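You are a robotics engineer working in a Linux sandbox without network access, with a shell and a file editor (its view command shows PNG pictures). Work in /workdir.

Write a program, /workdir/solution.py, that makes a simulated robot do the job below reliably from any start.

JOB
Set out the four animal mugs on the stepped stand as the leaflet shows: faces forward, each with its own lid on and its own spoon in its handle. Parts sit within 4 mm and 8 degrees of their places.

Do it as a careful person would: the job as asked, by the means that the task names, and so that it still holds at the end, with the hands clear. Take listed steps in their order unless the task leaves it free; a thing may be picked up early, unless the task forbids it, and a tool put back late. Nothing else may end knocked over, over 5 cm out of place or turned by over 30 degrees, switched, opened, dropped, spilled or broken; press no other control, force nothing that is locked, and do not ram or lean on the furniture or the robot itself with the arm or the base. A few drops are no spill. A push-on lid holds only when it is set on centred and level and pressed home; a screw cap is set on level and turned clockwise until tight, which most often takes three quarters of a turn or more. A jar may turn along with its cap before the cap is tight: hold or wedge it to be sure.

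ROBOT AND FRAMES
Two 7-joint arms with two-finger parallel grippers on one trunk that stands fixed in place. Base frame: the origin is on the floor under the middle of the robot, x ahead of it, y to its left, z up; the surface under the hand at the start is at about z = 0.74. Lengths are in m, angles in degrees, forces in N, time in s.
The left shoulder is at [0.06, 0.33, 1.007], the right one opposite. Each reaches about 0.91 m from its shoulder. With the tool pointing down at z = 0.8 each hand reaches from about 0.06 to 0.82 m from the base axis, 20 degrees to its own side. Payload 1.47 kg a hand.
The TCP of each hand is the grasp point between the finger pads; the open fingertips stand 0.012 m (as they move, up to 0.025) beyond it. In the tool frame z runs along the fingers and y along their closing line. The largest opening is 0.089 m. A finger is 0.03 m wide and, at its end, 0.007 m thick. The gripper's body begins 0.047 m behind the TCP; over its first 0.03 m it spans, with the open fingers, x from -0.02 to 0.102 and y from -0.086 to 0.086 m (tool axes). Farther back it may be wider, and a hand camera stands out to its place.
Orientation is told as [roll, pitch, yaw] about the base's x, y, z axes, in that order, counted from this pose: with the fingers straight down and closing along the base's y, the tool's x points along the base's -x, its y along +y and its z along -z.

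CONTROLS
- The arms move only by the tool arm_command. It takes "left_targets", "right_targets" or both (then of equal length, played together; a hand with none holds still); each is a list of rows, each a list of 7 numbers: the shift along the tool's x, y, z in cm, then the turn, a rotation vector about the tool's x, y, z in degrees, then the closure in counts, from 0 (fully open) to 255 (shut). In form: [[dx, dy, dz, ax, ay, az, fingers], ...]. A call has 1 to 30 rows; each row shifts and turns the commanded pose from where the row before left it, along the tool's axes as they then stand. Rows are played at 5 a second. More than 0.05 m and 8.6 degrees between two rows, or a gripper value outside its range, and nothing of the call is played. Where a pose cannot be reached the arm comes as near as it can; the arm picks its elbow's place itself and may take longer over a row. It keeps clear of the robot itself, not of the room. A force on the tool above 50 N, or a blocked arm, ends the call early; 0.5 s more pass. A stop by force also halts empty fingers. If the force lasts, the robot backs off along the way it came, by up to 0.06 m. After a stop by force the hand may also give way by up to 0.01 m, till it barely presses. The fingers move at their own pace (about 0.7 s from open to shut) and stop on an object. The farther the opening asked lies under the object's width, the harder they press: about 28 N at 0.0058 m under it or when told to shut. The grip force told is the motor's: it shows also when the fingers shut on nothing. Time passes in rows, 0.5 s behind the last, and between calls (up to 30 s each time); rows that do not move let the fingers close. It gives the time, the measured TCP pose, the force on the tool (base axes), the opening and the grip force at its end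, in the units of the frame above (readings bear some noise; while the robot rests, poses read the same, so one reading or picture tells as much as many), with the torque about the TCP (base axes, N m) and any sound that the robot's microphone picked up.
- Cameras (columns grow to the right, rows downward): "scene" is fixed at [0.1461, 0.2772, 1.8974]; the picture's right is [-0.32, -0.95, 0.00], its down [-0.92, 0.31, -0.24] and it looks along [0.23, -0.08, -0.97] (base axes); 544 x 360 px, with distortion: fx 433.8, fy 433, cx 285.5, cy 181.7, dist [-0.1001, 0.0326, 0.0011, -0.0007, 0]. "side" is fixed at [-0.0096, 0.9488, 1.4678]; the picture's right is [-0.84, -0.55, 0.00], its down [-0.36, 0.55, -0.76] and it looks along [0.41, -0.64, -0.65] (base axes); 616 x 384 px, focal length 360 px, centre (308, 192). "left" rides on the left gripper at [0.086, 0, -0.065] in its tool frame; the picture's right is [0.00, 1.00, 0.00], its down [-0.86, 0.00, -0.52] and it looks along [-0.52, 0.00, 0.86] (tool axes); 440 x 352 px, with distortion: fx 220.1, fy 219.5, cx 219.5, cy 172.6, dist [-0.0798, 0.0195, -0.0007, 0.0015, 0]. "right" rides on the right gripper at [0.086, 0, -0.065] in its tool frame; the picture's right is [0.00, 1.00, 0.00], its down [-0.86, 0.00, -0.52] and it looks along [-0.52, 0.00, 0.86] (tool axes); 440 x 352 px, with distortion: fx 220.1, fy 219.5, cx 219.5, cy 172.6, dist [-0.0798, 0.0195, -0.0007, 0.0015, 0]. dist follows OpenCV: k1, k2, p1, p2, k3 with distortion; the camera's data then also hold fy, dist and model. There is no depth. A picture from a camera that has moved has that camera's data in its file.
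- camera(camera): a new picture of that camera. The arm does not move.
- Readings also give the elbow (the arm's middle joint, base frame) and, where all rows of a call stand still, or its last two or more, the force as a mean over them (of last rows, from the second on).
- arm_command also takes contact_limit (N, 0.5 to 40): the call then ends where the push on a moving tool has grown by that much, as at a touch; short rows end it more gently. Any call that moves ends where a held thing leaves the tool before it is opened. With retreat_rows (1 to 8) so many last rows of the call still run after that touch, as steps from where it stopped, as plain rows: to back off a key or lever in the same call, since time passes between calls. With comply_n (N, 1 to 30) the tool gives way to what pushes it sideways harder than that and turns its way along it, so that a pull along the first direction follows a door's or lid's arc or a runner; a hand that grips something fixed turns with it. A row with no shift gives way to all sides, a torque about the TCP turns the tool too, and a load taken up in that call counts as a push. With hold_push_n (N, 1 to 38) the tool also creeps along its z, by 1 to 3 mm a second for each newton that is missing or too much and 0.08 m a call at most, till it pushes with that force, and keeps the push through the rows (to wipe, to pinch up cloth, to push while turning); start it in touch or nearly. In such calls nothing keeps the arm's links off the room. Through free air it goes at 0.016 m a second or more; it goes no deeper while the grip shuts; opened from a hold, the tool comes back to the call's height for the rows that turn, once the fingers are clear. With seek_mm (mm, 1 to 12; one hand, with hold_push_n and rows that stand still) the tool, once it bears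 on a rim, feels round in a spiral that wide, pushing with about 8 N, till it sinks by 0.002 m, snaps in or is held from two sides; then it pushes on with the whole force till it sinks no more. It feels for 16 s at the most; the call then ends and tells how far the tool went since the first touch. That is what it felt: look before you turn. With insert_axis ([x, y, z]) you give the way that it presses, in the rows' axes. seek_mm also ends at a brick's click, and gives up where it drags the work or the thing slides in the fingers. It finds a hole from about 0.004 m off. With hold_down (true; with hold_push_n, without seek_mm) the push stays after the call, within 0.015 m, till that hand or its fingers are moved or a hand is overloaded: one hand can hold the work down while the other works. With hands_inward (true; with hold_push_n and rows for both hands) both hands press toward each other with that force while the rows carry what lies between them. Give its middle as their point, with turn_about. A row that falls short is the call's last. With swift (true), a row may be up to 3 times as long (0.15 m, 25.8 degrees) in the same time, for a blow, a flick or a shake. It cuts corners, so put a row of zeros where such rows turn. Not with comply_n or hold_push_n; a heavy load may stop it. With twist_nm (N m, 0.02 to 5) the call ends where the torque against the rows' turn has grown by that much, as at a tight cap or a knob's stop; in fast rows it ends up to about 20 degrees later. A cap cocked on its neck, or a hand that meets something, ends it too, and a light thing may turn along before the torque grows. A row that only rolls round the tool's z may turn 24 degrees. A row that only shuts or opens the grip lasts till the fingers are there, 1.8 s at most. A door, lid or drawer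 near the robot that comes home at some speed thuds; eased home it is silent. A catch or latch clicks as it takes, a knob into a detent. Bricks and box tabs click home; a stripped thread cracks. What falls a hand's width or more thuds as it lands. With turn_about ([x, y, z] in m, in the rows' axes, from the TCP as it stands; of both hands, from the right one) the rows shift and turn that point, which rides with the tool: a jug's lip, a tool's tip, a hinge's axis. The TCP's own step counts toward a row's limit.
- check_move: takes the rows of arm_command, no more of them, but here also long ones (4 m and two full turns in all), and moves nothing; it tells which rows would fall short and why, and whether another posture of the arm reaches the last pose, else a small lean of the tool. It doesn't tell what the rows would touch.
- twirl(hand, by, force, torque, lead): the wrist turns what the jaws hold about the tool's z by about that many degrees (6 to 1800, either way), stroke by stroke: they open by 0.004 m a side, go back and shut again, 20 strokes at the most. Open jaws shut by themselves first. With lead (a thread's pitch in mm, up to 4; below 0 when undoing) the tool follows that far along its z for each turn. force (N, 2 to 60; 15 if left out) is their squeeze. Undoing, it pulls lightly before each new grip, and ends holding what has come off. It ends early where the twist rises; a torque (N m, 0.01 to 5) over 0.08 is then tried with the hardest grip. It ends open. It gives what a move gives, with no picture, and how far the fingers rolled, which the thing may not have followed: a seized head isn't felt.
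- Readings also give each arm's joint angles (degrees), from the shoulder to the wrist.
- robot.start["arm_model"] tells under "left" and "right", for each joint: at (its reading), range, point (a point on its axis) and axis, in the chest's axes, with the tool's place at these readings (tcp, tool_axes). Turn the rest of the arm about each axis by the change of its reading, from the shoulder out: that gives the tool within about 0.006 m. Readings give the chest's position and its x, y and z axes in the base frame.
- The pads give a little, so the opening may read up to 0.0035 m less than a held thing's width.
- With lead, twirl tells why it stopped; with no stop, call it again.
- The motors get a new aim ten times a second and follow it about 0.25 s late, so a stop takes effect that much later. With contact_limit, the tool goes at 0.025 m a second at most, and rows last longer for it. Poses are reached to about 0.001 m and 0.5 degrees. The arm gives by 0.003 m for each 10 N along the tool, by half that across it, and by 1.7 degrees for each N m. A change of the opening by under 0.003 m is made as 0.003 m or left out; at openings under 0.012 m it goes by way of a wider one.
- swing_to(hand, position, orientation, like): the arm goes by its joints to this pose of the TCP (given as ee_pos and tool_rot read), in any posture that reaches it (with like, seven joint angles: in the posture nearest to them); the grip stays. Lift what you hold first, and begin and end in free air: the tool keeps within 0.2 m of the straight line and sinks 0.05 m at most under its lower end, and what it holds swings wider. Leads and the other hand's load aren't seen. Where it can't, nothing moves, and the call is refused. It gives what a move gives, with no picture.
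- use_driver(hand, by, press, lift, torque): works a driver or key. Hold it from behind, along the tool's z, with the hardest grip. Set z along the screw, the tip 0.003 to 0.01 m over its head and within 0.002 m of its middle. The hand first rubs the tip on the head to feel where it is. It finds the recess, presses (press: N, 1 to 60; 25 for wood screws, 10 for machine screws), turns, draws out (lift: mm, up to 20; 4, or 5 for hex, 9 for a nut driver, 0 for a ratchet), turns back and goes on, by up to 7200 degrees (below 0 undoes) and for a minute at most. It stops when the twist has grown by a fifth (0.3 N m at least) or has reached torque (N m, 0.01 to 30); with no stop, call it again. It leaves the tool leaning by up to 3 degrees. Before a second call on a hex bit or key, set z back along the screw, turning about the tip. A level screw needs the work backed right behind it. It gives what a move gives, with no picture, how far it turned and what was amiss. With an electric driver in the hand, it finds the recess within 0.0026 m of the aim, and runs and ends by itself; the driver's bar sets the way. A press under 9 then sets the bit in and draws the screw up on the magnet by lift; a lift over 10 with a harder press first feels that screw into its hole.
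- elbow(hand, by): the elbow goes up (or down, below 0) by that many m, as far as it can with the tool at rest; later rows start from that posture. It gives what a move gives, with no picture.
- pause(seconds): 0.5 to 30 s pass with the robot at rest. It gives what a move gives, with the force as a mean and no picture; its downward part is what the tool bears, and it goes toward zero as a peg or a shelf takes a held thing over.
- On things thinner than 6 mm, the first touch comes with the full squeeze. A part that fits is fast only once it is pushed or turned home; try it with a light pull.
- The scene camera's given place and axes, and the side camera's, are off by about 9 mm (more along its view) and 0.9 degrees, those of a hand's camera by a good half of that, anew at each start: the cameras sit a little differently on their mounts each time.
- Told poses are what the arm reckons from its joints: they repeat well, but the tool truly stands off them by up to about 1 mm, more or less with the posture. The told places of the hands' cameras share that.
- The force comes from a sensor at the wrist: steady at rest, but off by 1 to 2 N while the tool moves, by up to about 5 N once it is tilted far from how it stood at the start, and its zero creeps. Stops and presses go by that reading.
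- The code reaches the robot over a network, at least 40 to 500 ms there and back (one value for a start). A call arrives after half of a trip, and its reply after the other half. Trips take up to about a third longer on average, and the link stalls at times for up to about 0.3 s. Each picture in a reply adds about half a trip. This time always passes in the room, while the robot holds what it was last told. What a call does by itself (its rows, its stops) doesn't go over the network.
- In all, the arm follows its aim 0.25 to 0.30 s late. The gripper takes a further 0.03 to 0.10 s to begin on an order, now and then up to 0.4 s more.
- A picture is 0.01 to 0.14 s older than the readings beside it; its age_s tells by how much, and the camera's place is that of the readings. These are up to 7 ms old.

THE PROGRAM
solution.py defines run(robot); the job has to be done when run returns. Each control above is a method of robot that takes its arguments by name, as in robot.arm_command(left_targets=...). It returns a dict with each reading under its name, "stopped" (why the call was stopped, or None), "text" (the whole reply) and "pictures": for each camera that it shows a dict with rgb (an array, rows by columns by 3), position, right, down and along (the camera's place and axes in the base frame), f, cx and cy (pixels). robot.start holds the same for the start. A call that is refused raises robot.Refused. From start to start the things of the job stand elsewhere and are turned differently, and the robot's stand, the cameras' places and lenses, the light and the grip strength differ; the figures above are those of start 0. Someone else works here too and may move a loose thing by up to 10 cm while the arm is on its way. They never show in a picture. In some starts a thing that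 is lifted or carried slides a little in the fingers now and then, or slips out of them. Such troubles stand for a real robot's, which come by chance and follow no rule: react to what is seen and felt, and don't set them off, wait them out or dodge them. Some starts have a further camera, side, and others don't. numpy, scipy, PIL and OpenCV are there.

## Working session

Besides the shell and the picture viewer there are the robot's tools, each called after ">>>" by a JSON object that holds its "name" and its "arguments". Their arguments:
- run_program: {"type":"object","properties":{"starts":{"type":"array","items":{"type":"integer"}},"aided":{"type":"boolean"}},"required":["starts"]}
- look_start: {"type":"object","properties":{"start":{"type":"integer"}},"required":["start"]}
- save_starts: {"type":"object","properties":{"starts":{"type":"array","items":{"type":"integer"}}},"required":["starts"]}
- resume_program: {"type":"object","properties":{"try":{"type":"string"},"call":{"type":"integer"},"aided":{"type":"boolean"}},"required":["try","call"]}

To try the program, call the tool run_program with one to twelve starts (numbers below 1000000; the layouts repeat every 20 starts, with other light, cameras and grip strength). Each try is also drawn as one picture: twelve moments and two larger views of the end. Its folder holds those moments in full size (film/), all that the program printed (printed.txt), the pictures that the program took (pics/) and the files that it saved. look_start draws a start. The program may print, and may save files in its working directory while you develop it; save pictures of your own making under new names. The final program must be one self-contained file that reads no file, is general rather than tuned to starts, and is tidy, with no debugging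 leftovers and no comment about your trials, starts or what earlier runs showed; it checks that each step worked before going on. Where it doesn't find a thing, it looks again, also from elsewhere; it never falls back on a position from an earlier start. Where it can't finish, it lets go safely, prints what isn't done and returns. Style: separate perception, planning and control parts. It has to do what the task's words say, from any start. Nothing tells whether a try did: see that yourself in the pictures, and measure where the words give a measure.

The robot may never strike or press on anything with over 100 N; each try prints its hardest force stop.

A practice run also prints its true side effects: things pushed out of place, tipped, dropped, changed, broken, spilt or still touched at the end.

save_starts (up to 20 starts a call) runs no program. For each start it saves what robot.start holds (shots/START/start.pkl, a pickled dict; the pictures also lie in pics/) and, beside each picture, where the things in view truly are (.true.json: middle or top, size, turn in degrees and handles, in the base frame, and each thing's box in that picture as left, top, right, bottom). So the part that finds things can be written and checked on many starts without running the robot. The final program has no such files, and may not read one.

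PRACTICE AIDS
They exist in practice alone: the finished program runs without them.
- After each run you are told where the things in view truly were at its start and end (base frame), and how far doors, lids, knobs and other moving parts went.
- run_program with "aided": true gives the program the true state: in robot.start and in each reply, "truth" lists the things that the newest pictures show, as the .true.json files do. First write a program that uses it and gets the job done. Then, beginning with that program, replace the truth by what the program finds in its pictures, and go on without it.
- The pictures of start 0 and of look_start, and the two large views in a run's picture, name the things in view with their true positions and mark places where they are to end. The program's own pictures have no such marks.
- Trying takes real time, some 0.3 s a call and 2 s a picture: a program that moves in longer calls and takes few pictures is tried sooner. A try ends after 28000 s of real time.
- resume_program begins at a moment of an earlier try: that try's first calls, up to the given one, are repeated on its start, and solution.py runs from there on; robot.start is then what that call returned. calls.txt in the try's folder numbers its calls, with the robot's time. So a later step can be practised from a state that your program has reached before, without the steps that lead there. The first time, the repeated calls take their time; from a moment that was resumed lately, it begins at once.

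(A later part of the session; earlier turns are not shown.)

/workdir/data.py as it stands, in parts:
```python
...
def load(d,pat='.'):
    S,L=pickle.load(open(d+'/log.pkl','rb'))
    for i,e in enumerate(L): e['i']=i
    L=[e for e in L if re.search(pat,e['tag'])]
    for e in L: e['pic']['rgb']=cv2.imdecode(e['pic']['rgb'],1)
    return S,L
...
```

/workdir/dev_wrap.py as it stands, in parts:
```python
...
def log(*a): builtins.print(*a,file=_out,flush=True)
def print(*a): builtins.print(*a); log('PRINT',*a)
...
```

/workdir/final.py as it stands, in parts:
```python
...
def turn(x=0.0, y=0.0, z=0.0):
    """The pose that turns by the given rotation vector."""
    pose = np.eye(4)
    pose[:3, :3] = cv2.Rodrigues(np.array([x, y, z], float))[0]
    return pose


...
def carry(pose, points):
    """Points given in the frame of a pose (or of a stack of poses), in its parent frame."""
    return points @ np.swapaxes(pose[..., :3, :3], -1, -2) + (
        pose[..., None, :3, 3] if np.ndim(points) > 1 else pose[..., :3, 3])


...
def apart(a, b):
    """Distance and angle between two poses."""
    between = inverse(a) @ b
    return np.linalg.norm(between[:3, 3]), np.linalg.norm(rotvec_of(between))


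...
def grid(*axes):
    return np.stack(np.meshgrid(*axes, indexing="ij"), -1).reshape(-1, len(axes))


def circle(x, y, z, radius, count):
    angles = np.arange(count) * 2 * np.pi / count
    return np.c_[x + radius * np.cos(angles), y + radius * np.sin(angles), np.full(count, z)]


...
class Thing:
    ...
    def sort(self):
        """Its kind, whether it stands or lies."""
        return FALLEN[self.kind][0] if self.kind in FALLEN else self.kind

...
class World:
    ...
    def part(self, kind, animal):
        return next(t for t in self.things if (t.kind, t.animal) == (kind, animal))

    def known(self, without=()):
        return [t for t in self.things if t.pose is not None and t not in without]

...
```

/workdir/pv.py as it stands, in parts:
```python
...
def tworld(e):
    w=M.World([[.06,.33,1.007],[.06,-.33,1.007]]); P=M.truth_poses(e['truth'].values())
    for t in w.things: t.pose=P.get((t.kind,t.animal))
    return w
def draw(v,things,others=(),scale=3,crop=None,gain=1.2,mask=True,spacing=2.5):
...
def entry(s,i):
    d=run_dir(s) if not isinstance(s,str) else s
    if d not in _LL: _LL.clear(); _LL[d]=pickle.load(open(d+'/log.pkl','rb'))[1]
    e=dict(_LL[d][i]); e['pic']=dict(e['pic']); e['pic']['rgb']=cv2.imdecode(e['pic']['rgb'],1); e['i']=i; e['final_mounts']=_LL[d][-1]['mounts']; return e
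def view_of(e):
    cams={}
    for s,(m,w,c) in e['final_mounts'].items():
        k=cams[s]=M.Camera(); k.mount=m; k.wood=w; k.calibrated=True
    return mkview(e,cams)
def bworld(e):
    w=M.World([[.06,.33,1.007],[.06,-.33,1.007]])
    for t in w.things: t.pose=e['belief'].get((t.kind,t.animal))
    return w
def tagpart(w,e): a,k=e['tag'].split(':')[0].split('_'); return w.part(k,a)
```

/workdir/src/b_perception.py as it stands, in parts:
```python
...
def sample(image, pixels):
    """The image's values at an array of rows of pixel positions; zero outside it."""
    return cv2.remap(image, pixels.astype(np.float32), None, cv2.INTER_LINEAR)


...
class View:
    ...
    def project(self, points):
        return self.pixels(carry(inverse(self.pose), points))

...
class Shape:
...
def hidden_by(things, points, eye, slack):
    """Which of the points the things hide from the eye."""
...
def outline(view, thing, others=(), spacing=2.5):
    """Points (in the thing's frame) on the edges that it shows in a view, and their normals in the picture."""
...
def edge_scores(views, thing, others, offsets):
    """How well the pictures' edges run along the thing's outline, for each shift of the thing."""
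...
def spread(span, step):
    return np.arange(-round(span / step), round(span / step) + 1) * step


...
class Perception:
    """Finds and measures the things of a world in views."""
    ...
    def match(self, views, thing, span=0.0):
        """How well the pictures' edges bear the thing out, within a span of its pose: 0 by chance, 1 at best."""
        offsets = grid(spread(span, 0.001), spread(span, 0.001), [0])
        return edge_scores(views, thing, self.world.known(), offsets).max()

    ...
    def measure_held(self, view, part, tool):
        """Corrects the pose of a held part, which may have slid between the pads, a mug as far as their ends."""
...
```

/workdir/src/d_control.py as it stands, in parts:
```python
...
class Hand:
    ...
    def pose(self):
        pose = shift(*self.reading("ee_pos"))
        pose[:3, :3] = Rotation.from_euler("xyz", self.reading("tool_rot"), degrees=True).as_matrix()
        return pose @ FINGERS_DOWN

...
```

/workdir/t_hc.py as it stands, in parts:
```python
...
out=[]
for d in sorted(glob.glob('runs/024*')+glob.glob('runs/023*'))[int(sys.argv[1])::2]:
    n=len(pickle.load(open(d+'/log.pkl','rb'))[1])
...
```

```bash
cd /workdir; python odd.py 028 | cut -c1-200; grep -n "fox" runs/028_start365/dev.txt | cut -c1-200 | head -70
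```

```text
== runs/028_start358
 STOP 99 bunny_mug:move/reach_for stopped in row 2 (left hand): the force on the tool changed by as much as was asked; the commanded pose now lies on the row's line, as far along as the tool
 n101 p24 measure bunny mug FAIL m0.02 d[ 0. 0. -0.] err[ 76.6 -51.7 -0. -7. ]
 SETBACK move n103 p24: the bunny mug is not where it was
 n112 p26 measure bunny mug FAIL m0.03 d[ 0. 0. -0.] err[ 77.6 -51.7 -0. -7. ]
 n112 p26 FIND_AGAIN bunny mug d[-82.7 41.3 0. 0. 0. 7.3] err[ 0.5 -0.6 -0. 0.2]
  TRUE worst: []
== runs/028_start359
 STOP 123 koala_mug:move/set_down stopped (left hand): the held thing left the tool; the commanded pose is now the measured one
 SETBACK move n128 p29: the koala mug is not where it was
 n136 p31 measure koala mug FAIL m0.08 d[ 0. 0. -0.] err[ 23.4 -14.1 0. -1.9]
 n136 p31 FIND_AGAIN koala mug d[-23.7 12.2 -0. 0. 0. 1.4] err[ 0.1 -1.1 -0. -0.5]
 n184 p42 measure frog lid FAIL m0.04 d[0. 0. 0.] err[-46.9 -4.3 0. 178.5]
 SETBACK study n184 p42: the frog lid is not where it was
 n192 p44 measure frog lid FAIL m0.00 d[0. 0. 0.] err[-46.9 -4.3 0. 178.5]
 n192 p44 FIND_AGAIN frog lid d[-48.4 -6.1 -0. 0. -0. 1.4] err[ 1.6 0.5 0. 179.9]
  TRUE worst: ['bunny mug [ 0.6  2.4  0.  -0. ]']
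== runs/028_start360
 n40 p9 find_missing(10) still missing: ['koala spoon']
  TRUE worst: []
== runs/028_start361
  TRUE worst: []
== runs/028_start362
  TRUE worst: []
== runs/028_start363
 n270 p61 measure fox lid ok m0.63 d[ 0.6 -2.9 -0.5] err[ 0.6 2.6 0. 179.5]
  TRUE worst: []
== runs/028_start364
 n76 p18 measure frog mug FAIL m0.05 d[ 0. 0. -0.] err[31.5 66.1 -0. 8.7]
 SETBACK move n76 p18: the frog mug is not where it was
 n85 p20 measure frog mug FAIL m-0.00 d[ 0. 0. -0.] err[31.5 66.1 -0. 8.7]
 n85 p20 FIND_AGAIN frog mug d[-41.4 -60.2 0. -0. -0. -9. ] err[-0.3 0.3 0. -0.3]
  TRUE worst: []
== runs/028_start365
  glare [0.04, 0.06]
 n146 p35 held fox mug m0.34 d[ 5.8 -5.2 -28. -0.9 -0.8 3. ] togoal[ 6.2 -5.1 2.2 -0.9 -1. 3.1] err[-5. 2.1 2.2 18.4] TILT4
 n150 p36 held fox mug m0.46 d[ 1.4 -3.2 2.3 -0.2 3.1 3.5] togoal[ 1.4 -3. 1.9 -0.2 3.4 3.4] err[-3.2 -0.3 5.9 21.8] TILT5
 n154 p37 held fox mug m0.57 d[ 1.4 0.9 1.4 3.6 -0.3 1.2] togoal[ 0.9 0.5 2.6 3.6 -0.4 1.2] err[-0.7 1.7 4.6 22.5] TILT4
 n158 p38 measure fox mug FAIL m0.59 d[-0.2 0. 0. ] err[ 0.6 0.4 0. 21.6]
 n161 p39 measure fox mug FAIL m0.57 d[0.2 0.2 0. ] err[ 0.7 0.6 0. 21.6]
 SETBACK move n161 p39: the fox mug is not where it was
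 n169 p41 measure fox mug ok m0.48 d[-0.6 -0.4 1.6] err[ 0.3 0. 0. 23.1]
 n169 p41 FIND_AGAIN fox mug d[-0.6 -0.4 -0. -0. -0. 1.6] err[ 0.3 0. 0. 23.1]
 n172 p42 measure fox mug FAIL m0.55 d[ 0.1 -0. -0. ] err[ 0.4 0. 0. 23.1]
 SETBACK move n172 p42: the fox mug is not where it was
 n182 p44 measure fox mug ok m0.49 d[-0.1 -0. 1.2] err[ 0.4 -0. 0. 24.3]
 n182 p44 FIND_AGAIN fox mug d[-0.1 -0. 0. -0. -0. 1.2] err[ 0.4 -0. 0. 24.3]
 n185 p45 measure fox mug FAIL m0.56 d[-0.3 -0.1 -0. ] err[ 0.1 -0.2 0. 24.3]
 SETBACK move n185 p45: the fox mug is not where it was
 n195 p47 measure fox mug ok m0.49 d[0.2 0.2 2.7] err[ 0.3 0.1 0. 27. ]
 n195 p47 FIND_AGAIN fox mug d[ 0.2 0.2 0. 0. -0. 2.7] err[ 0.3 0.1 0. 27. ]
 n198 p48 measure fox mug FAIL m0.55 d[ 0.1 -0.1 -0. ] err[ 0.4 0.1 0. 27. ]
 SETBACK move n198 p48: the fox mug is not where it was
 n208 p50 measure fox mug ok m0.49 d[-0.1 -0.2 4. ] err[ 0.4 -0.1 0. 31. ]
 n208 p50 FIND_AGAIN fox mug d[-0.1 -0.2 -0. -0. -0. 4. ] err[ 0.4 -0.1 0. 31. ]
 n211 p51 measure fox mug FAIL m0.55 d[ 0. 0.1 -0. ] err[ 0.4 -0.1 0. 31. ]
 SETBACK move n211 p51: the fox mug is not where it was
 n221 p53 measure fox mug ok m0.50 d[-0.1 0.1 1.7] err[ 0.3 -0. 0. 32.7]
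 n221 p53 FIND_AGAIN fox mug d[-0.1 0.1 0. -0. -0. 1.7] err[ 0.3 -0. 0. 32.7]
 n225 p54 measure fox mug FAIL m0.55 d[-0.3 0.2 0. ] err[-0. -0. 0. 32.7]
 SETBACK move n225 p54: the fox mug is not where it was
 n233 p56 measure fox mug ok m0.50 d[ 0.1 -0.1 1.9] err[ 0.1 -0.1 0. 34.5]
 n233 p56 FIND_AGAIN fox mug d[ 0.1 -0.1 -0. -0. -0. 1.9] err[ 0.1 -0.1 0. 34.5]
 n248 p60 measure frog lid FAIL m-0.04 d[ 0. 0. -0.] err[-18.6 70.9 -0. -1.2]
 SETBACK move n250 p60: the frog lid is not where it was
 n258 p62 measure frog lid FAIL m0.03 d[ 0. 0. -0.] err[-18.6 70.9 -0. -1.2]
 n258 p62 FIND_AGAIN frog lid d[ 20.2 -70.4 0. 0. 0. -178.7] err[ 0.1 0. -0. -179.9]
 n466 p107 measure fox mug FAIL m0.56 d[-0.7 -0.8 0. ] err[-0.2 -0.5 0. 34.5]
 SETBACK move n466 p107: the fox mug is not where it was
 n474 p109 measure fox mug ok m0.50 d[0.5 0. 1.4] err[ 0.2 -0.1 0. 35.9]
 n474 p109 FIND_AGAIN fox mug d[ 0.5 0. -0. -0. -0. 1.4] err[ 0.2 -0.1 0. 35.9]
 n478 p110 measure fox mug ok m0.65 d[-0.5 0.4 10.3] err[-0.4 -0.1 0. 46.2]
 STOP 480 fox_mug:move/reach_for stopped in row 2 (left hand): the force on the tool changed by as much as was asked; the commanded pose now lies on the row's line, as far along as the tool 
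 n482 p111 measure fox mug ok m0.66 d[ 0.1 0.1 -9.6] err[-0.4 0. 0. 36.5]
 SETBACK move n484 p111: the fingers did not come around the fox mug
 n487 p112 measure fox mug ok m0.65 d[-0.2 -0.1 10. ] err[-0.4 -0.2 0. 46.5]
 STOP 489 fox_mug:move/reach_for stopped in row 2 (left hand): the force on the tool changed by as much as was asked; the commanded pose now lies on the row's line, as far along as the tool 
 n491 p113 measure fox mug ok m0.67 d[ 0.2 -0.1 -9.3] err[-0.2 -0.1 0. 37.2]
 SETBACK move n493 p113: the fingers did not come around the fox mug
 n496 p114 measure fox mug ok m0.64 d[-0.3 0.4 9.4] err[-0.7 0. 0. 46.6]
 STOP 498 fox_mug:move/reach_for stopped in row 2 (left hand): the force on the tool changed by as much as was asked; the commanded pose now lies on the row's line, as far along as the tool 
 n500 p115 measure fox mug ok m0.65 d[ 0.1 -0.2 -6.6] err[-0.5 -0.1 0. 40. ]
 SETBACK move n502 p115: the fingers did not come around the fox mug
 n505 p116 measure fox mug ok m0.65 d[0.1 0.1 5.8] err[-0.5 0. 0. 45.8]
 STOP 507 fox_mug:move/reach_for stopped in row 2 (left hand): the force on the tool changed by as much as was asked; the commanded pose now lies on the row's line, as far along as the tool 
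 n509 p117 measure fox mug FAIL m0.64 d[-0.2 -0. -0. ] err[-0.6 -0.1 0. 45.8]
 SETBACK move n511 p117: the fox mug is not where it was
 n519 p119 measure fox mug ok m0.49 d[ 0.7 -0.3 1.3] err[ 0.2 0.2 0. 47.1]
 n519 p119 FIND_AGAIN fox mug d[ 0.7 -0.3 0. -0. -0. 1.3] err[ 0.2 0.2 0. 47.1]
 n523 p120 measure fox mug ok m0.65 d[-0.6 0.3 -2. ] err[-0.5 -0. 0. 45.2]
 STOP 525 fox_mug:move/reach_for stopped in row 2 (left hand): the force on the tool changed by as much as was asked; the commanded pose now lies on the row's line, as far along as the tool 
 n527 p121 measure fox mug FAIL m0.64 d[-0.1 0.1 -0. ] err[-0.7 -0. 0. 45.2]
 SETBACK move n529 p121: the fox mug is not where it was
 n537 p123 measure fox mug ok m0.49 d[ 0.5 -0.5 2.3] err[ 0. 0. 0. 47.5]
 n537 p123 FIND_AGAIN fox mug d[ 0.5 -0.5 0. 0. -0. 2.3] err[ 0. 0. 0. 47.5]
 n549 p126 measure fox mug ok m0.65 d[-0.2 0.4 -2.9] err[-0.4 0.1 0. 44.6]
 STOP 551 fox_mug:move/reach_for stopped in row 2 (left hand): the force on the tool changed by as much as was asked; the commanded pose now lies on the row's line, as far along as the tool 
 n553 p127 measure fox mug FAIL m0.64 d[-0.5 0. 0. ] err[-0.8 -0.3 0. 44.6]
 SETBACK move n555 p127: the fox mug is not where it was
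 n563 p129 measure fox mug ok m0.49 d[ 1. -0.4 2.4] err[ 0.2 0.1 0. 47. ]
 n563 p129 FIND_AGAIN fox mug d[ 1. -0.4 -0. -0. -0. 2.4] err[ 0.2 0.1 0. 47. ]
 n567 p130 measure fox mug ok m0.64 d[-0.6 0.4 -2.4] err[-0.5 -0. 0. 44.6]
 STOP 569 fox_mug:move/reach_for stopped in row 2 (left hand): the force on the tool changed by as much as was asked; the commanded pose now lies on the row's line, as far along as the tool 
 n571 p131 measure fox mug FAIL m0.64 d[-0.3 0.1 -0. ] err[-0.8 -0.2 0. 44.6]
 SETBACK move n573 p131: the fox mug is not where it was
 n581 p133 measure fox mug ok m0.49 d[ 0.8 -0.4 2.5] err[ 0. 0.1 0. 47.1]
 n581 p133 FIND_AGAIN fox mug d[ 0.8 -0.4 0. -0. -0. 2.5] err[ 0. 0.1 0. 47.1]
 n585 p134 measure fox mug ok m0.64 d[-0.5 0.5 -1.8] err[-0.6 0.1 0. 45.3]
 STOP 587 fox_mug:move/reach_for stopped in row 2 (left hand): the force on the tool changed by as much as was asked; the commanded pose now lies on the row's line, as far along as the tool 
 n589 p135 measure fox mug FAIL m0.64 d[-0.1 -0.1 0. ] err[-0.6 -0. 0. 45.3]
 SETBACK move n591 p135: the fox mug is not where it was
 n599 p137 measure fox mug ok m0.49 d[ 0.6 -0.1 1.7] err[-0.1 0.3 0. 47. ]
 n599 p137 FIND_AGAIN fox mug d[ 0.6 -0.1 -0. 0. -0. 1.7] err[-0.1 0.3 0. 47. ]
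 n603 p138 measure fox mug ok m0.65 d[-0.5 0.3 -1.4] err[-0.6 0.2 0. 45.6]
 STOP 605 fox_mug:move/reach_for stopped in row 2 (left hand): the force on the tool changed by as much as was asked; the commanded pose now lies on the row's line, as far along as the tool 
 n607 p139 measure fox mug ok m0.65 d[-0.2 -0.1 -6.2] err[-0.7 -0.1 0. 39.5]
 SETBACK move n609 p139: the fingers did not come around the fox mug
 n612 p140 measure fox mug ok m0.64 d[0.2 0. 6.2] err[-0.6 0.1 0. 45.6]
 STOP 614 fox_mug:move/reach_for stopped in row 2 (left hand): the force on the tool changed by as much as was asked; the commanded pose now lies on the row's line, as far along as the tool 
 n616 p141 measure fox mug FAIL m0.64 d[-0.3 0.2 -0. ] err[-0.9 -0. 0. 45.6]
 SETBACK move n618 p141: the fox mug is not where it was
 n626 p143 measure fox mug ok m0.49 d[ 0.7 -0.4 1.2] err[-0.1 0.2 0. 46.8]
 n626 p143 FIND_AGAIN fox mug d[ 0.7 -0.4 0. -0. -0. 1.2] err[-0.1 0.2 0. 46.8]
 n630 p144 measure fox mug ok m0.64 d[-0.7 0.4 -0.9] err[-0.9 -0.1 0. 45.9]
 STOP 632 fox_mug:move/reach_for stopped in row 2 (left hand): the force on the tool changed by as much as was asked; the commanded pose now lies on the row's line, as far along as the tool 
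 n634 p145 measure fox mug ok m0.66 d[-0.1 0. -9.2] err[-0. 0.2 0. 36.7]
 SETBACK move n636 p145: the fingers did not come around the fox mug
PRINT Not in place: the fox mug (the fingers did not come around the fox mug)
PRINT Not in place: the fox lid (not set out)
PRINT Not in place: the fox spoon (not set out)
  TRUE worst: ['fox mug [ -0.3  -0.1   0.  -20. ]', 'fox lid [107.5 482.1 -89.  174. ]', 'fox spoon [-81.9 365.3 -36.  105. ]']
== runs/028_start367
 n243 p55 measure koala lid FAIL m-0.01 d[0. 0. 0.] err[-11.1 89.4 0. -0.6]
 SETBACK move n245 p55: the koala lid is not where it was
 n253 p57 measure koala lid FAIL m0.06 d[0. 0. 0.] err[-11.1 89.4 0. -0.6]
 n253 p57 FIND_AGAIN koala lid d[ 12.5 -89.5 -0. 0. 0. -178.6] err[ 0.4 -0.3 0. -179.2]
  TRUE worst: []
== runs/028_start368
  TRUE worst: []
== runs/028_start369
 n69 p17 shows frog mug ok m0.56 g0.84 err[ 0.5 5. -0. -2.1]
 n69 p17 shows koala mug ok m0.58 g0.30 err[ 3. 2.1 -0. 0.2]
 n69 p17 shows fox mug ok m0.66 g0.69 err[-1.1 3. -0. -0.6]
 n100 p23 measure bunny mug ok m0.66 d[-1. 0. -0.2] err[-3.1 -0.4 -0. -0. ]
 n103 p24 measure bunny mug FAIL m0.54 d[ 0. 0. -0.] err[-3.1 -0.4 -0. -0. ]
 SETBACK move n105 p24: the bunny mug is not where it was
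 n113 p26 measure bunny mug ok m0.71 d[0.3 1.1 0.1] err[-2.8 0.8 -0. 0.1]
 n113 p26 FIND_AGAIN bunny mug d[ 0.3 1.1 -0. -0. 0. 0.1] err[-2.8 0.8 -0. 0.1]
 n116 p27 measure bunny mug ok m0.67 d[-0.3 -1.1 -0.1] err[-3.1 -0.3 -0. -0. ]
 n119 p28 measure bunny mug ok m0.54 d[-0.1 0.9 0.4] err[-3.2 0.6 -0. 0.4]
 n130 p30 held bunny mug m0.57 d[-1.3 -0.8 -0.2 -0.4 -0.2 1.7] togoal[-1.8 -1.1 -1.7 -0.6 0. 1.9] err[-2.4 -1.6 -1.7 2.2]
 n134 p31 held bunny mug m0.58 d[-1.2 -0. -0.3 0.9 -0.2 2.5] togoal[-1.5 1. -1.6 0.8 -0.4 2.4] err[-3.2 -1.2 -1.6 4.7]
 n215 p51 measure frog lid ok m0.60 d[ 2.7 -3.6 -0.1] err[ -2.7 1.4 -0. -179.9]
 n229 p54 measure stand ok m0.71 d[ 2.2 1. -0. ] err[ 2.3 1.4 -0. 0.3]
 n247 p58 measure bunny lid ok m0.60 d[ 2.1 -3.4 -0.8] err[ -3. 2.2 -0. 178.8]
 n266 p62 held bunny lid m0.50 d[ 1.8 0.1 -1.7 0.7 0.5 -0.3] togoal[ 0.7 0.3 -2.1 0.7 0.7 -0.4] err[ 2.6 0.2 -2.2 -0. ]
 n307 p70 measure stand ok m0.80 d[-2.4 2.1 -0. ] err[-0.5 3. -0. 0.3]
 n307 p70 measure koala lid ok m0.43 d[-2.5 2.3 -0.3] err[-0.6 3.2 -0. -0.5]
 n362 p81 measure stand ok m0.77 d[ 2.1 -0.2 -0. ] err[ 2.1 2. -0. 0.3]
 n374 p84 measure stand ok m0.78 d[-2. 0.7 -0. ] err[ 0.1 2.7 -0. 0.3]
 n393 p88 measure stand ok m0.79 d[ 2.7 -1.5 0. ] err[ 2.8 1.2 -0. 0.3]
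 n405 p91 measure stand ok m0.76 d[-0.2 0.4 0. ] err[ 2.6 1.6 -0. 0.3]
 n425 p95 measure stand ok m0.86 d[-0.9 0.5 -0. ] err[ 1.7 2.1 -0. 0.3]
 n437 p98 measure stand ok m0.81 d[-0.1 0.1 -0. ] err[ 1.6 2.3 -0. 0.3]
  TRUE worst: []
== runs/028_start370
  TRUE worst: ['frog mug [-0.6  2.4  0.   1. ]']
5:  n40 p9 choose fox lid [0.74, 0.32, 0.23] m0.53
9:  n40 p9 choose fox mug [0.89, 0.69, 0.69] m0.59
16:  n69 p17 shows fox mug ok m0.63 g0.67 err[-0.3 -0.1 -0.  -0.2]
20:  n69 p17 shows fox lid ok m0.59 g0.72 err[  -0.6   -0.1   -0.  -179.6]
24:    frog mug err[-0.3  0.2  0.  -1.2] | bunny mug err[ 0.7 -0.2  0.  -0.2] | koala mug err[-0.7  0.1  0.   0.4] | fox mug err[-0.3 -0.1 -0.  -0.2] | frog lid err[  -0.2    0.3   -0.  -179.8] | bunn
52:fox mug left grasp[  0.   0. 140.] cost0.7 t 253.9
53:  n137 p33 measure fox mug ok m0.70 d[ 0.  -0.1 -0. ] err[-0.3 -0.2 -0.  -0.2]
54:  n140 p34 measure fox mug ok m0.71 d[-0.1 -0.1 -0. ] err[-0.5 -0.3  0.  -0.2]
55:  n146 p35 held fox mug m0.34 d[  5.8  -5.2 -28.   -0.9  -0.8   3. ] togoal[ 6.2 -5.1  2.2 -0.9 -1.   3.1] err[-5.   2.1  2.2 18.4] TILT4
57:  n150 p36 held fox mug m0.46 d[ 1.4 -3.2  2.3 -0.2  3.1  3.5] togoal[ 1.4 -3.   1.9 -0.2  3.4  3.4] err[-3.2 -0.3  5.9 21.8] TILT5
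58:  n154 p37 held fox mug m0.57 d[ 1.4  0.9  1.4  3.6 -0.3  1.2] togoal[ 0.9  0.5  2.6  3.6 -0.4  1.2] err[-0.7  1.7  4.6 22.5] TILT4
60:  n158 p38 measure fox mug FAIL m0.59 d[-0.2  0.   0. ] err[ 0.6  0.4  0.  21.6]
62:  n161 p39 measure fox mug FAIL m0.57 d[0.2 0.2 0. ] err[ 0.7  0.6  0.  21.6]
63:  SETBACK move n161 p39: the fox mug is not where it was
65:  n169 p41 measure fox mug ok m0.48 d[-0.6 -0.4  1.6] err[ 0.3  0.   0.  23.1]
67:  n169 p41 FIND_AGAIN fox mug d[-0.6 -0.4 -0.  -0.  -0.   1.6] err[ 0.3  0.   0.  23.1]
68:fox mug left grasp[   0.    0. -140.] cost1.2 t 314.4
70:  n172 p42 measure fox mug FAIL m0.55 d[ 0.1 -0.  -0. ] err[ 0.4  0.   0.  23.1]
71:  SETBACK move n172 p42: the fox mug is not where it was
73:  n182 p44 measure fox mug ok m0.49 d[-0.1 -0.   1.2] err[ 0.4 -0.   0.  24.3]
75:  n182 p44 FIND_AGAIN fox mug d[-0.1 -0.   0.  -0.  -0.   1.2] err[ 0.4 -0.   0.  24.3]
76:fox mug left grasp[   0.    0. -140.] cost2.7 t 340.3
78:  n185 p45 measure fox mug FAIL m0.56 d[-0.3 -0.1 -0. ] err[ 0.1 -0.2  0.  24.3]
79:  SETBACK move n185 p45: the fox mug is not where it was
81:  n195 p47 measure fox mug ok m0.49 d[0.2 0.2 2.7] err[ 0.3  0.1  0.  27. ]
83:  n195 p47 FIND_AGAIN fox mug d[ 0.2  0.2  0.   0.  -0.   2.7] err[ 0.3  0.1  0.  27. ]
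84:fox mug left grasp[   0.    0. -140.] cost5.2 t 366.2
86:  n198 p48 measure fox mug FAIL m0.55 d[ 0.1 -0.1 -0. ] err[ 0.4  0.1  0.  27. ]
87:  SETBACK move n198 p48: the fox mug is not where it was
89:  n208 p50 measure fox mug ok m0.49 d[-0.1 -0.2  4. ] err[ 0.4 -0.1  0.  31. ]
91:  n208 p50 FIND_AGAIN fox mug d[-0.1 -0.2 -0.  -0.  -0.   4. ] err[ 0.4 -0.1  0.  31. ]
92:fox mug left grasp[   0.    0. -140.] cost8.8 t 391.9
94:  n211 p51 measure fox mug FAIL m0.55 d[ 0.   0.1 -0. ] err[ 0.4 -0.1  0.  31. ]
95:  SETBACK move n211 p51: the fox mug is not where it was
97:  n221 p53 measure fox mug ok m0.50 d[-0.1  0.1  1.7] err[ 0.3 -0.   0.  32.7]
99:  n221 p53 FIND_AGAIN fox mug d[-0.1  0.1  0.  -0.  -0.   1.7] err[ 0.3 -0.   0.  32.7]
100:fox mug left grasp[  0.   0. 130.] cost13.4 t 417.6
102:  n225 p54 measure fox mug FAIL m0.55 d[-0.3  0.2  0. ] err[-0.  -0.   0.  32.7]
103:  SETBACK move n225 p54: the fox mug is not where it was
105:  n233 p56 measure fox mug ok m0.50 d[ 0.1 -0.1  1.9] err[ 0.1 -0.1  0.  34.5]
107:  n233 p56 FIND_AGAIN fox mug d[ 0.1 -0.1 -0.  -0.  -0.   1.9] err[ 0.1 -0.1  0.  34.5]
202:  n462 p106 shows fox mug ok m0.52 g0.33 err[-0.   0.6  0.  34.5] review
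206:  n462 p106 shows fox lid ok m0.32 g0.72 err[  -0.6   -0.1   -0.  -179.6] review
211:  n462 p106 shows fox spoon ok m0.39 g0.54 err[-0.3 -1.9 -0.  -0.5] review
212:fox mug left grasp[  0.   0. 130.] cost19.0 t 818.1
214:  n466 p107 measure fox mug FAIL m0.56 d[-0.7 -0.8  0. ] err[-0.2 -0.5  0.  34.5]
215:  SETBACK move n466 p107: the fox mug is not where it was
217:  n474 p109 measure fox mug ok m0.50 d[0.5 0.  1.4] err[ 0.2 -0.1  0.  35.9]
219:  n474 p109 FIND_AGAIN fox mug d[ 0.5  0.  -0.  -0.  -0.   1.4] err[ 0.2 -0.1  0.  35.9]
220:fox mug left grasp[ 0.  0. 40.] cost25.7 t 840.9
222:  n478 p110 measure fox mug ok m0.65 d[-0.5  0.4 10.3] err[-0.4 -0.1  0.  46.2]
223:  STOP 480 fox_mug:move/reach_for stopped in row 2 (left hand): the force on the tool changed by as much as was asked; the commanded pose now lies on the row's line, as far along as the tool got
225:  n482 p111 measure fox mug ok m0.66 d[ 0.1  0.1 -9.6] err[-0.4  0.   0.  36.5]
226:  SETBACK move n484 p111: the fingers did not come around the fox mug
227:fox mug left grasp[ 0.  0. 40.] cost33.2 t 857.4
229:  n487 p112 measure fox mug ok m0.65 d[-0.2 -0.1 10. ] err[-0.4 -0.2  0.  46.5]
230:  STOP 489 fox_mug:move/reach_for stopped in row 2 (left hand): the force on the tool changed by as much as was asked; the commanded pose now lies on the row's line, as far along as the tool got
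232:  n491 p113 measure fox mug ok m0.67 d[ 0.2 -0.1 -9.3] err[-0.2 -0.1  0.  37.2]
233:  SETBACK move n493 p113: the fingers did not come around the fox mug
234:fox mug left grasp[ 0.  0. 40.] cost41.7 t 869.7
236:  n496 p114 measure fox mug ok m0.64 d[-0.3  0.4  9.4] err[-0.7  0.   0.  46.6]
237:  STOP 498 fox_mug:move/reach_for stopped in row 2 (left hand): the force on the tool changed by as much as was asked; the commanded pose now lies on the row's line, as far along as the tool got
239:  n500 p115 measure fox mug ok m0.65 d[ 0.1 -0.2 -6.6] err[-0.5 -0.1  0.  40. ]
240:  SETBACK move n502 p115: the fingers did not come around the fox mug
241:fox mug left grasp[ 0.  0. 40.] cost51.2 t 882.0
243:  n505 p116 measure fox mug ok m0.65 d[0.1 0.1 5.8] err[-0.5  0.   0.  45.8]
244:  STOP 507 fox_mug:move/reach_for stopped in row 2 (left hand): the force on the tool changed by as much as was asked; the commanded pose now lies on the row's line, as far along as the tool got
246:  n509 p117 measure fox mug FAIL m0.64 d[-0.2 -0.  -0. ] err[-0.6 -0.1  0.  45.8]
247:  SETBACK move n511 p117: the fox mug is not where it was
249:  n519 p119 measure fox mug ok m0.49 d[ 0.7 -0.3  1.3] err[ 0.2  0.2  0.  47.1]
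```

```bash
cd /workdir; cat > t_x.py <<'EOF'
from pv import *
ims=[]
for i in (35,37,38,41,110,111):
    e=entry(365,i); v=view_of(e); w=bworld(entry(365,i+1)); tw=tworld(e); part=w.part('mug','fox'); P=M.Perception(w)
    tm=[t for t in e['truth'].values() if t['name']=='fox mug'][0]
    print(i,e['tag'],tm['centre'],tm['yaw'],tm['tilt'],e['read']['left_grip_width'],e['read']['left_ee_pos'],e['read']['left_wrist_force'])
    ims.append(draw(v,[part],w.known(),scale=2,crop=(part.pose[:3,3]+[0,0,.04],130)))
    true=tw.part('mug','fox').pose
    row=[]
    for a in range(0,360,6):
        h=M.Thing('handle','fox',true@M.turn(z=a*M.DEG)); row.append(P.match([v],h,0.001))
    print(np.round(row,2))
cv2.imwrite('v/x.png',np.vstack([np.hstack(ims[:3]),np.hstack(ims[3:])]))
EOF
export OMP_NUM_THREADS=1 OPENBLAS_NUM_THREADS=1; python t_x.py; sed -n 128,160p runs/028_start365/calls.txt | cut -c1-200
```

```text
35 fox_mug:move/set_down/watch [0.586, 0.384, 0.805] 171.0 4 0.0725 [0.6145, 0.3736, 0.8545] [0.4, -0.1, 0.1]
[ 0.48  0.02  0.13  0.06  0.09 -0.03  0.    0.08  0.02 -0.13 -0.02 -0.04 -0.03  0.05 -0.04 -0.01  0.09  0.1   0.12  0.   -0.15 -0.01  0.13  0.07  0.11 -0.05  0.04 -0.02  0.1   0.07  0.13  0.08  0.04
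 -0.04  0.15  0.12 -0.01 -0.09 -0.03  0.04  0.01 -0.07 -0.03  0.12  0.13  0.05  0.08  0.04  0.03  0.08  0.06  0.12  0.15 -0.05 -0.15  0.02  0.07 -0.01 -0.06 -0.01]
37 fox_mug:move/set_down/watch [0.597, 0.38, 0.802] 165.0 4 0.0725 [0.6263, 0.368, 0.8509] [0.1, 0.1, -1.9]
[ 0.48  0.01  0.13  0.07 -0.06 -0.02 -0.03  0.08  0.04 -0.09 -0.01 -0.07 -0.02 -0.01 -0.05 -0.1   0.    0.    0.    0.09 -0.04 -0.16  0.   -0.    0.05  0.08 -0.05 -0.09  0.04 -0.06 -0.05  0.02  0.17
 -0.06  0.    0.16 -0.06 -0.13  0.08  0.17 -0.05 -0.09 -0.01  0.05  0.02 -0.02 -0.    0.02  0.09  0.1   0.03 -0.04 -0.09 -0.02  0.05  0.14  0.01 -0.03 -0.09  0.06]
38 fox_mug:move/verify [0.598, 0.378, 0.8] 166.0 0 0.0888 [0.6254, 0.3678, 0.9307] [0.1, 0.3, -0.2]
[ 0.53  0.04  0.14 -0.07  0.01  0.08  0.09 -0.03  0.    0.04 -0.11 -0.11 -0.07  0.04 -0.01 -0.06 -0.06 -0.05 -0.09 -0.08 -0.09 -0.07  0.01  0.06  0.02 -0.09 -0.01  0.03  0.03  0.07  0.07  0.02 -0.05
 -0.09 -0.07 -0.05 -0.02  0.06  0.03  0.   -0.03 -0.   -0.03  0.06 -0.06 -0.04 -0.08 -0.02 -0.07 -0.08 -0.14 -0.11 -0.06  0.07  0.06  0.01  0.03 -0.08 -0.06  0.14]
41 fox_mug:find_again [0.598, 0.378, 0.8] 166.0 0 0.0888 [0.6141, 0.3053, 1.0129] [0.2, 0.0, -0.1]
[ 0.27 -0.05  0.02  0.09  0.01  0.11  0.1   0.04  0.02  0.01  0.02  0.07  0.09  0.01 -0.08 -0.07 -0.17 -0.09 -0.01 -0.1  -0.05 -0.06  0.03  0.17  0.14  0.01  0.06  0.01  0.03  0.05  0.05  0.04  0.06
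  0.06  0.05  0.04  0.06  0.11  0.09 -0.04  0.05  0.14 -0.01  0.03  0.04  0.03  0.06 -0.04  0.03  0.03  0.01  0.05 -0.01  0.02  0.04  0.01  0.02  0.03 -0.04  0.06]
110 fox_mug:move/reach_for [0.598, 0.378, 0.8] 166.0 0 0.0888 [0.6153, 0.3738, 0.9043] [0.1, -0.2, 0.1]
[ 0.45  0.05  0.01  0.    0.08  0.04 -0.1   0.    0.14 -0.03  0.02  0.04 -0.03 -0.02  0.05 -0.01 -0.16 -0.1  -0.08 -0.09 -0.05 -0.04 -0.02 -0.06 -0.04 -0.05  0.19  0.09 -0.09 -0.11  0.03  0.09  0.1
  0.15  0.07  0.08  0.08  0.02 -0.05 -0.01  0.11  0.2   0.05  0.04  0.03  0.07  0.05 -0.02 -0.1  -0.11 -0.04  0.07  0.14  0.17  0.18  0.09  0.11  0.18  0.01  0.05]
111 fox_mug:move/reach_for [0.598, 0.378, 0.8] 166.0 0 0.0888 [0.6154, 0.3738, 0.8371] [0.0, -0.6, 1.0]
[ 0.36  0.23  0.08  0.14  0.15  0.04  0.    0.12  0.06  0.01 -0.01  0.01 -0.06  0.09  0.32  0.08  0.   -0.01 -0.07 -0.   -0.06 -0.01  0.07 -0.01 -0.04 -0.03  0.11  0.04 -0.08  0.02  0.12  0.1   0.06
  0.04  0.05  0.05  0.07  0.11  0.06  0.03 -0.03  0.01  0.03 -0.01 -0.12 -0.09  0.01  0.05  0.08  0.08  0.12  0.18  0.21  0.2   0.23  0.16  0.16  0.03 -0.09 -0.07]
128 247.7 s arm_command
129 249.1 s pause
130 249.4 s camera
131 251.1 s arm_command
132 252.3 s arm_command
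133 253.9 s arm_command
134 254.3 s camera
135 257.9 s swing_to
136 259.2 s pause
137 259.5 s camera
138 261.7 s arm_command
139 264.5 s arm_command
140 264.8 s camera
141 267.0 s arm_command
142 268.9 s arm_command
143 272.5 s swing_to
144 276.1 s swing_to
145 277.3 s pause
146 277.6 s camera
147 280.2 s arm_command
148 282.4 s arm_command
149 283.7 s pause
150 284.0 s camera
151 286.3 s arm_command
152 288.2 s arm_command
153 289.5 s pause
154 289.8 s camera
155 291.7 s arm_command
156 293.0 s arm_command
157 294.6 s arm_command
158 294.9 s camera
159 297.8 s swing_to
160 299.0 s pause
```

View /workdir/v/x.png

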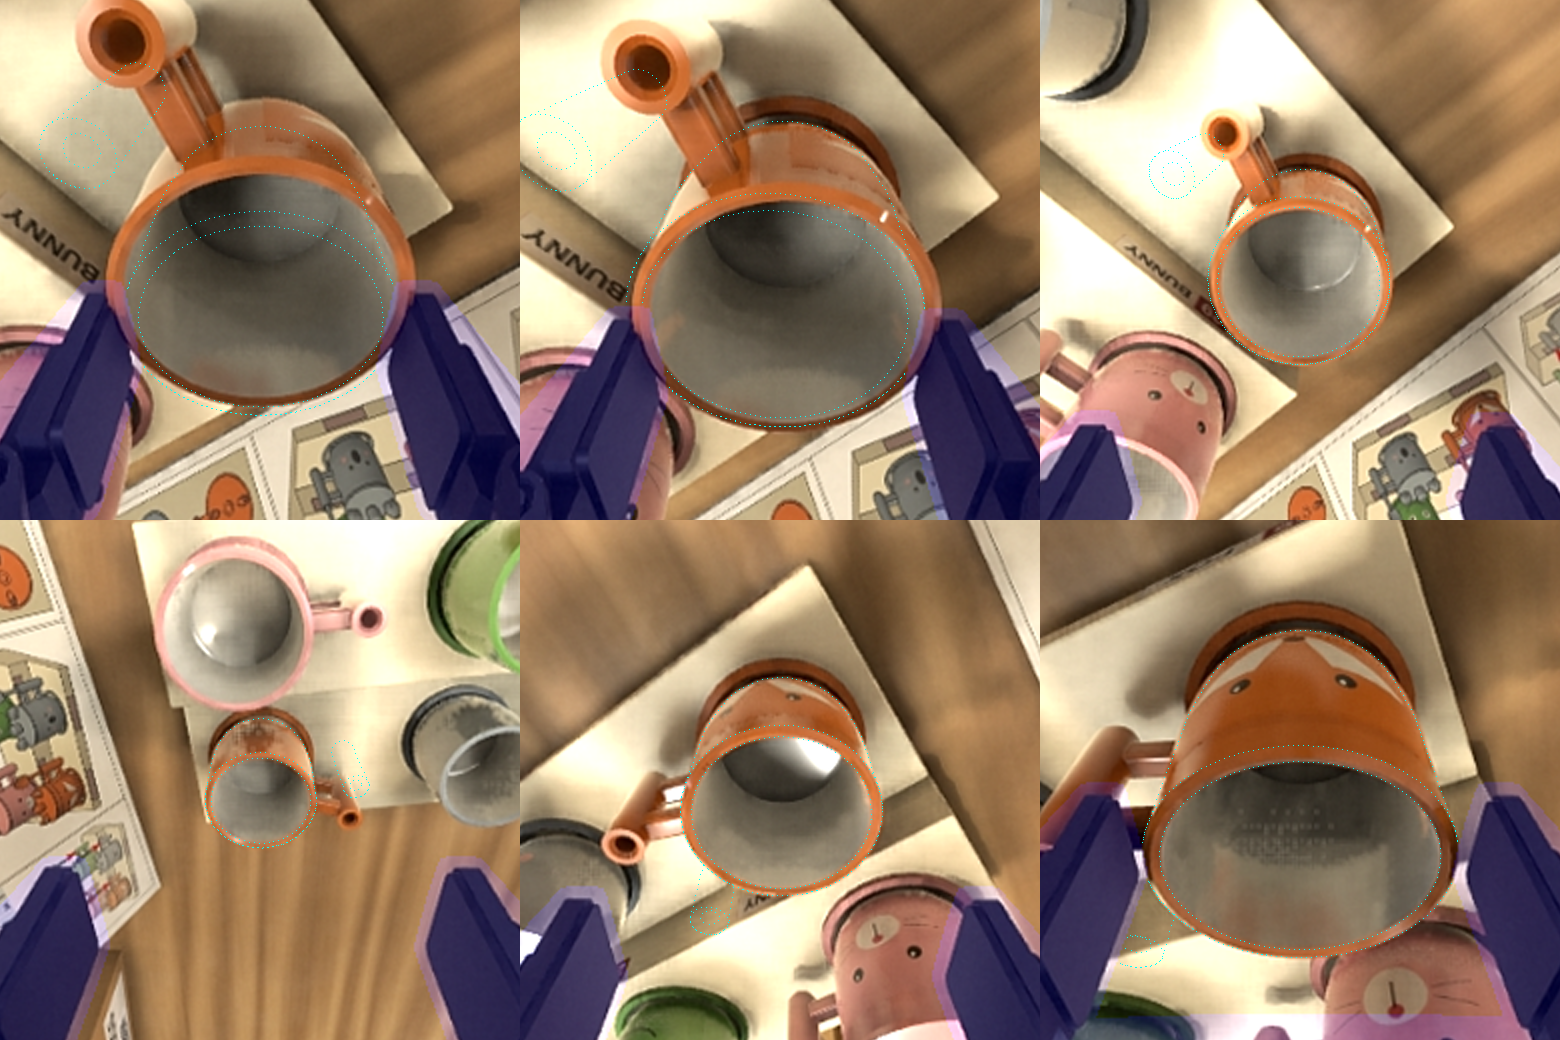

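```bash
cd /workdir; cat > t_hs.py <<'EOF'
from pv import *
import sys
_so=M.shape_of
def so(kind,animal):
    if kind=='body': return M.Shape(_so('mug',animal).pieces[:1])
    return _so(kind,animal)
M.shape_of=so
out=[]
for d in sorted(glob.glob('runs/028*')+glob.glob('runs/027*')+glob.glob('runs/024*'))[int(sys.argv[1])::2]:
    n=len(pickle.load(open(d+'/log.pkl','rb'))[1])
    for i in range(18,n-1):
        e=entry(d,i); tag=e['tag']
        if ':' not in tag or '_mug:' not in tag: continue
        w=bworld(entry(d,i+1)); tw=tworld(e); mug=tagpart(w,e); tm=tw.part('mug',mug.animal)
        if 'watch' in tag:
            # the held pose is re-measured
            w=bworld(e); mug=tagpart(w,e)
            if mug.pose is None: continue
            v=view_of(e); M.Perception(w).measure_held(v,mug,v.tool)
        else: v=view_of(e)
        if mug.pose is None or tm.pose is None or M.apart(mug.pose,tm.pose)[0]>.004 or M.apart(mug.pose,tm.pose)[1]>.08: continue
        body=M.Thing('body',mug.animal,mug.pose); others=w.known([mug])+[body]; row=[]; t0=time.time()
        offs=M.grid(M.spread(.001,.001),M.spread(.001,.001),[0])
        for a in range(0,360,3):
            h=M.Thing('handle',mug.animal,mug.pose@M.turn(z=a*M.DEG))
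            P,nn=M.outline(v,h,others)
            s=M.edge_scores([v],h,others,offs)
            pts=M.carry(h.pose,M.circle(M.TUBE_X,0,M.TUBE_TOP,.0064,12)); px=v.project(pts)[None]
            wt=M.sample(v.legible,px)[0]*~M.hidden_by(others,pts,v.pose[:3,3],0)
            row.append((len(P),s[4],s.max(),(wt*M.sample(v.tints[mug.animal].astype(np.float32),px)[0]).sum(),wt.sum()))
        out.append((d,i,tag.split(':')[1],mug.animal,np.array(row)))
    print(d,len(out),time.time()-t0,flush=True)
pickle.dump(out,open(f'hs{sys.argv[1]}.pkl','wb'))
EOF
export OMP_NUM_THREADS=1 OPENBLAS_NUM_THREADS=1; (python t_hs.py 0 > s1.txt 2>&1 &  python t_hs.py 1 > s2.txt 2>&1; wait); tail -n 3 s1.txt s2.txt
```

```text
==> s1.txt <==
runs/028_start364 274 0.7299013137817383
runs/028_start367 290 0.6756269931793213
runs/028_start369 316 0.7382144927978516

==> s2.txt <==
runs/028_start365 298 4.9517271518707275
runs/028_start368 313 0.8750898838043213
runs/028_start370 329 0.7645366191864014
```

```bash
cd /workdir; cat > t_x.py <<'EOF'
import pickle,numpy as np,collections
D=pickle.load(open('hs0.pkl','rb'))+pickle.load(open('hs1.pkl','rb'))
for wt in (0,0.3,0.5):
  print('tint weight',wt)
  G=collections.defaultdict(list)
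  for d,i,tag,an,r in D:
    s=r[:,2]+wt*r[:,3]/(r[:,4]+4)
    near=np.r_[s[:2],s[-1:]].max(); far=s[4:-3].max()
    G[(tag,an=='koala')].append((near,far,r[0,0],d,i))
  for k,g in sorted(G.items()):
    a=np.array([x[:3] for x in g]); diff=a[:,0]-a[:,1]
    print(k,len(g),'true pct',np.percentile(a[:,0],[0,5,50]).round(2),'far pct',np.percentile(a[:,1],[50,95,100]).round(2),'diff',np.sort(diff)[:6].round(2),'wrong',(diff<0).sum())
EOF
python t_x.py
```

```text
tint weight 0
('find_again', False) 7 true pct [0.35 0.36 0.43] far pct [0.11 0.15 0.15] diff [0.2  0.23 0.31 0.32 0.32 0.34] wrong 0
('find_again', True) 8 true pct [0.26 0.28 0.35] far pct [0.12 0.18 0.19] diff [0.06 0.16 0.22 0.24 0.26 0.26] wrong 0
('move/reach_for', False) 123 true pct [0.23 0.42 0.57] far pct [0.12 0.23 0.44] diff [-0.07  0.1   0.21  0.22  0.22  0.26] wrong 1
('move/reach_for', True) 47 true pct [0.4  0.42 0.54] far pct [0.14 0.19 0.22] diff [0.27 0.27 0.28 0.32 0.33 0.33] wrong 0
('move/set_down/watch', False) 226 true pct [0.   0.39 0.54] far pct [0.19 0.34 0.44] diff [-0.04 -0.02  0.    0.    0.    0.  ] wrong 2
('move/set_down/watch', True) 80 true pct [0.43 0.48 0.56] far pct [0.32 0.39 0.44] diff [0.02 0.1  0.12 0.13 0.14 0.14] wrong 0
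('move/verify', False) 114 true pct [0.   0.38 0.51] far pct [0.17 0.25 0.33] diff [0.   0.   0.17 0.18 0.18 0.19] wrong 0
('move/verify', True) 38 true pct [0.33 0.36 0.49] far pct [0.19 0.21 0.23] diff [0.19 0.19 0.19 0.2  0.2  0.22] wrong 0
('move/verify/study_spoon', False) 1 true pct [0. 0. 0.] far pct [0. 0. 0.] diff [0.] wrong 0
('study_spoon', False) 1 true pct [0.35 0.35 0.35] far pct [0.18 0.18 0.18] diff [0.18] wrong 0
tint weight 0.3
('find_again', False) 7 true pct [0.57 0.58 0.65] far pct [0.15 0.27 0.27] diff [0.31 0.37 0.45 0.51 0.54 0.54] wrong 0
('find_again', True) 8 true pct [0.42 0.43 0.57] far pct [0.16 0.19 0.19] diff [0.24 0.26 0.39 0.4  0.42 0.46] wrong 0
('move/reach_for', False) 123 true pct [0.32 0.55 0.79] far pct [0.15 0.28 0.57] diff [-0.09  0.19  0.21  0.27  0.31  0.36] wrong 1
('move/reach_for', True) 47 true pct [0.63 0.64 0.77] far pct [0.17 0.34 0.38] diff [0.38 0.41 0.43 0.44 0.45 0.46] wrong 0
('move/set_down/watch', False) 226 true pct [0.   0.57 0.76] far pct [0.22 0.37 0.59] diff [-0.01  0.    0.    0.    0.    0.01] wrong 1
('move/set_down/watch', True) 80 true pct [0.65 0.7  0.78] far pct [0.34 0.44 0.59] diff [0.16 0.25 0.3  0.32 0.33 0.34] wrong 0
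('move/verify', False) 114 true pct [0.   0.57 0.72] far pct [0.18 0.26 0.44] diff [-0.14  0.    0.28  0.28  0.3   0.38] wrong 1
('move/verify', True) 38 true pct [0.52 0.59 0.72] far pct [0.28 0.32 0.39] diff [0.28 0.28 0.3  0.35 0.36 0.37] wrong 0
('move/verify/study_spoon', False) 1 true pct [0. 0. 0.] far pct [0. 0. 0.] diff [0.] wrong 0
('study_spoon', False) 1 true pct [0.53 0.53 0.53] far pct [0.19 0.19 0.19] diff [0.34] wrong 0
tint weight 0.5
('find_again', False) 7 true pct [0.72 0.73 0.8 ] far pct [0.18 0.41 0.41] diff [0.31 0.39 0.59 0.62 0.66 0.67] wrong 0
('find_again', True) 8 true pct [0.49 0.51 0.71] far pct [0.18 0.23 0.23] diff [0.33 0.35 0.48 0.5  0.51 0.53] wrong 0
('move/reach_for', False) 123 true pct [0.38 0.59 0.94] far pct [0.18 0.38 0.68] diff [-0.12  0.19  0.25  0.27  0.28  0.36] wrong 1
('move/reach_for', True) 47 true pct [0.78 0.79 0.92] far pct [0.23 0.47 0.52] diff [0.41 0.42 0.43 0.45 0.47 0.48] wrong 0
('move/set_down/watch', False) 226 true pct [0.   0.67 0.91] far pct [0.25 0.45 0.7 ] diff [0.   0.   0.   0.   0.   0.03] wrong 0
('move/set_down/watch', True) 80 true pct [0.8  0.85 0.93] far pct [0.4  0.49 0.7 ] diff [0.2  0.38 0.4  0.41 0.41 0.43] wrong 0
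('move/verify', False) 114 true pct [0.   0.67 0.87] far pct [0.19 0.33 0.56] diff [-0.27  0.    0.35  0.35  0.38  0.41] wrong 1
('move/verify', True) 38 true pct [0.65 0.74 0.87] far pct [0.34 0.44 0.52] diff [0.3  0.31 0.36 0.39 0.42 0.42] wrong 0
('move/verify/study_spoon', False) 1 true pct [0. 0. 0.] far pct [0. 0. 0.] diff [0.] wrong 0
('study_spoon', False) 1 true pct [0.64 0.64 0.64] far pct [0.25 0.25 0.25] diff [0.39] wrong 0
```

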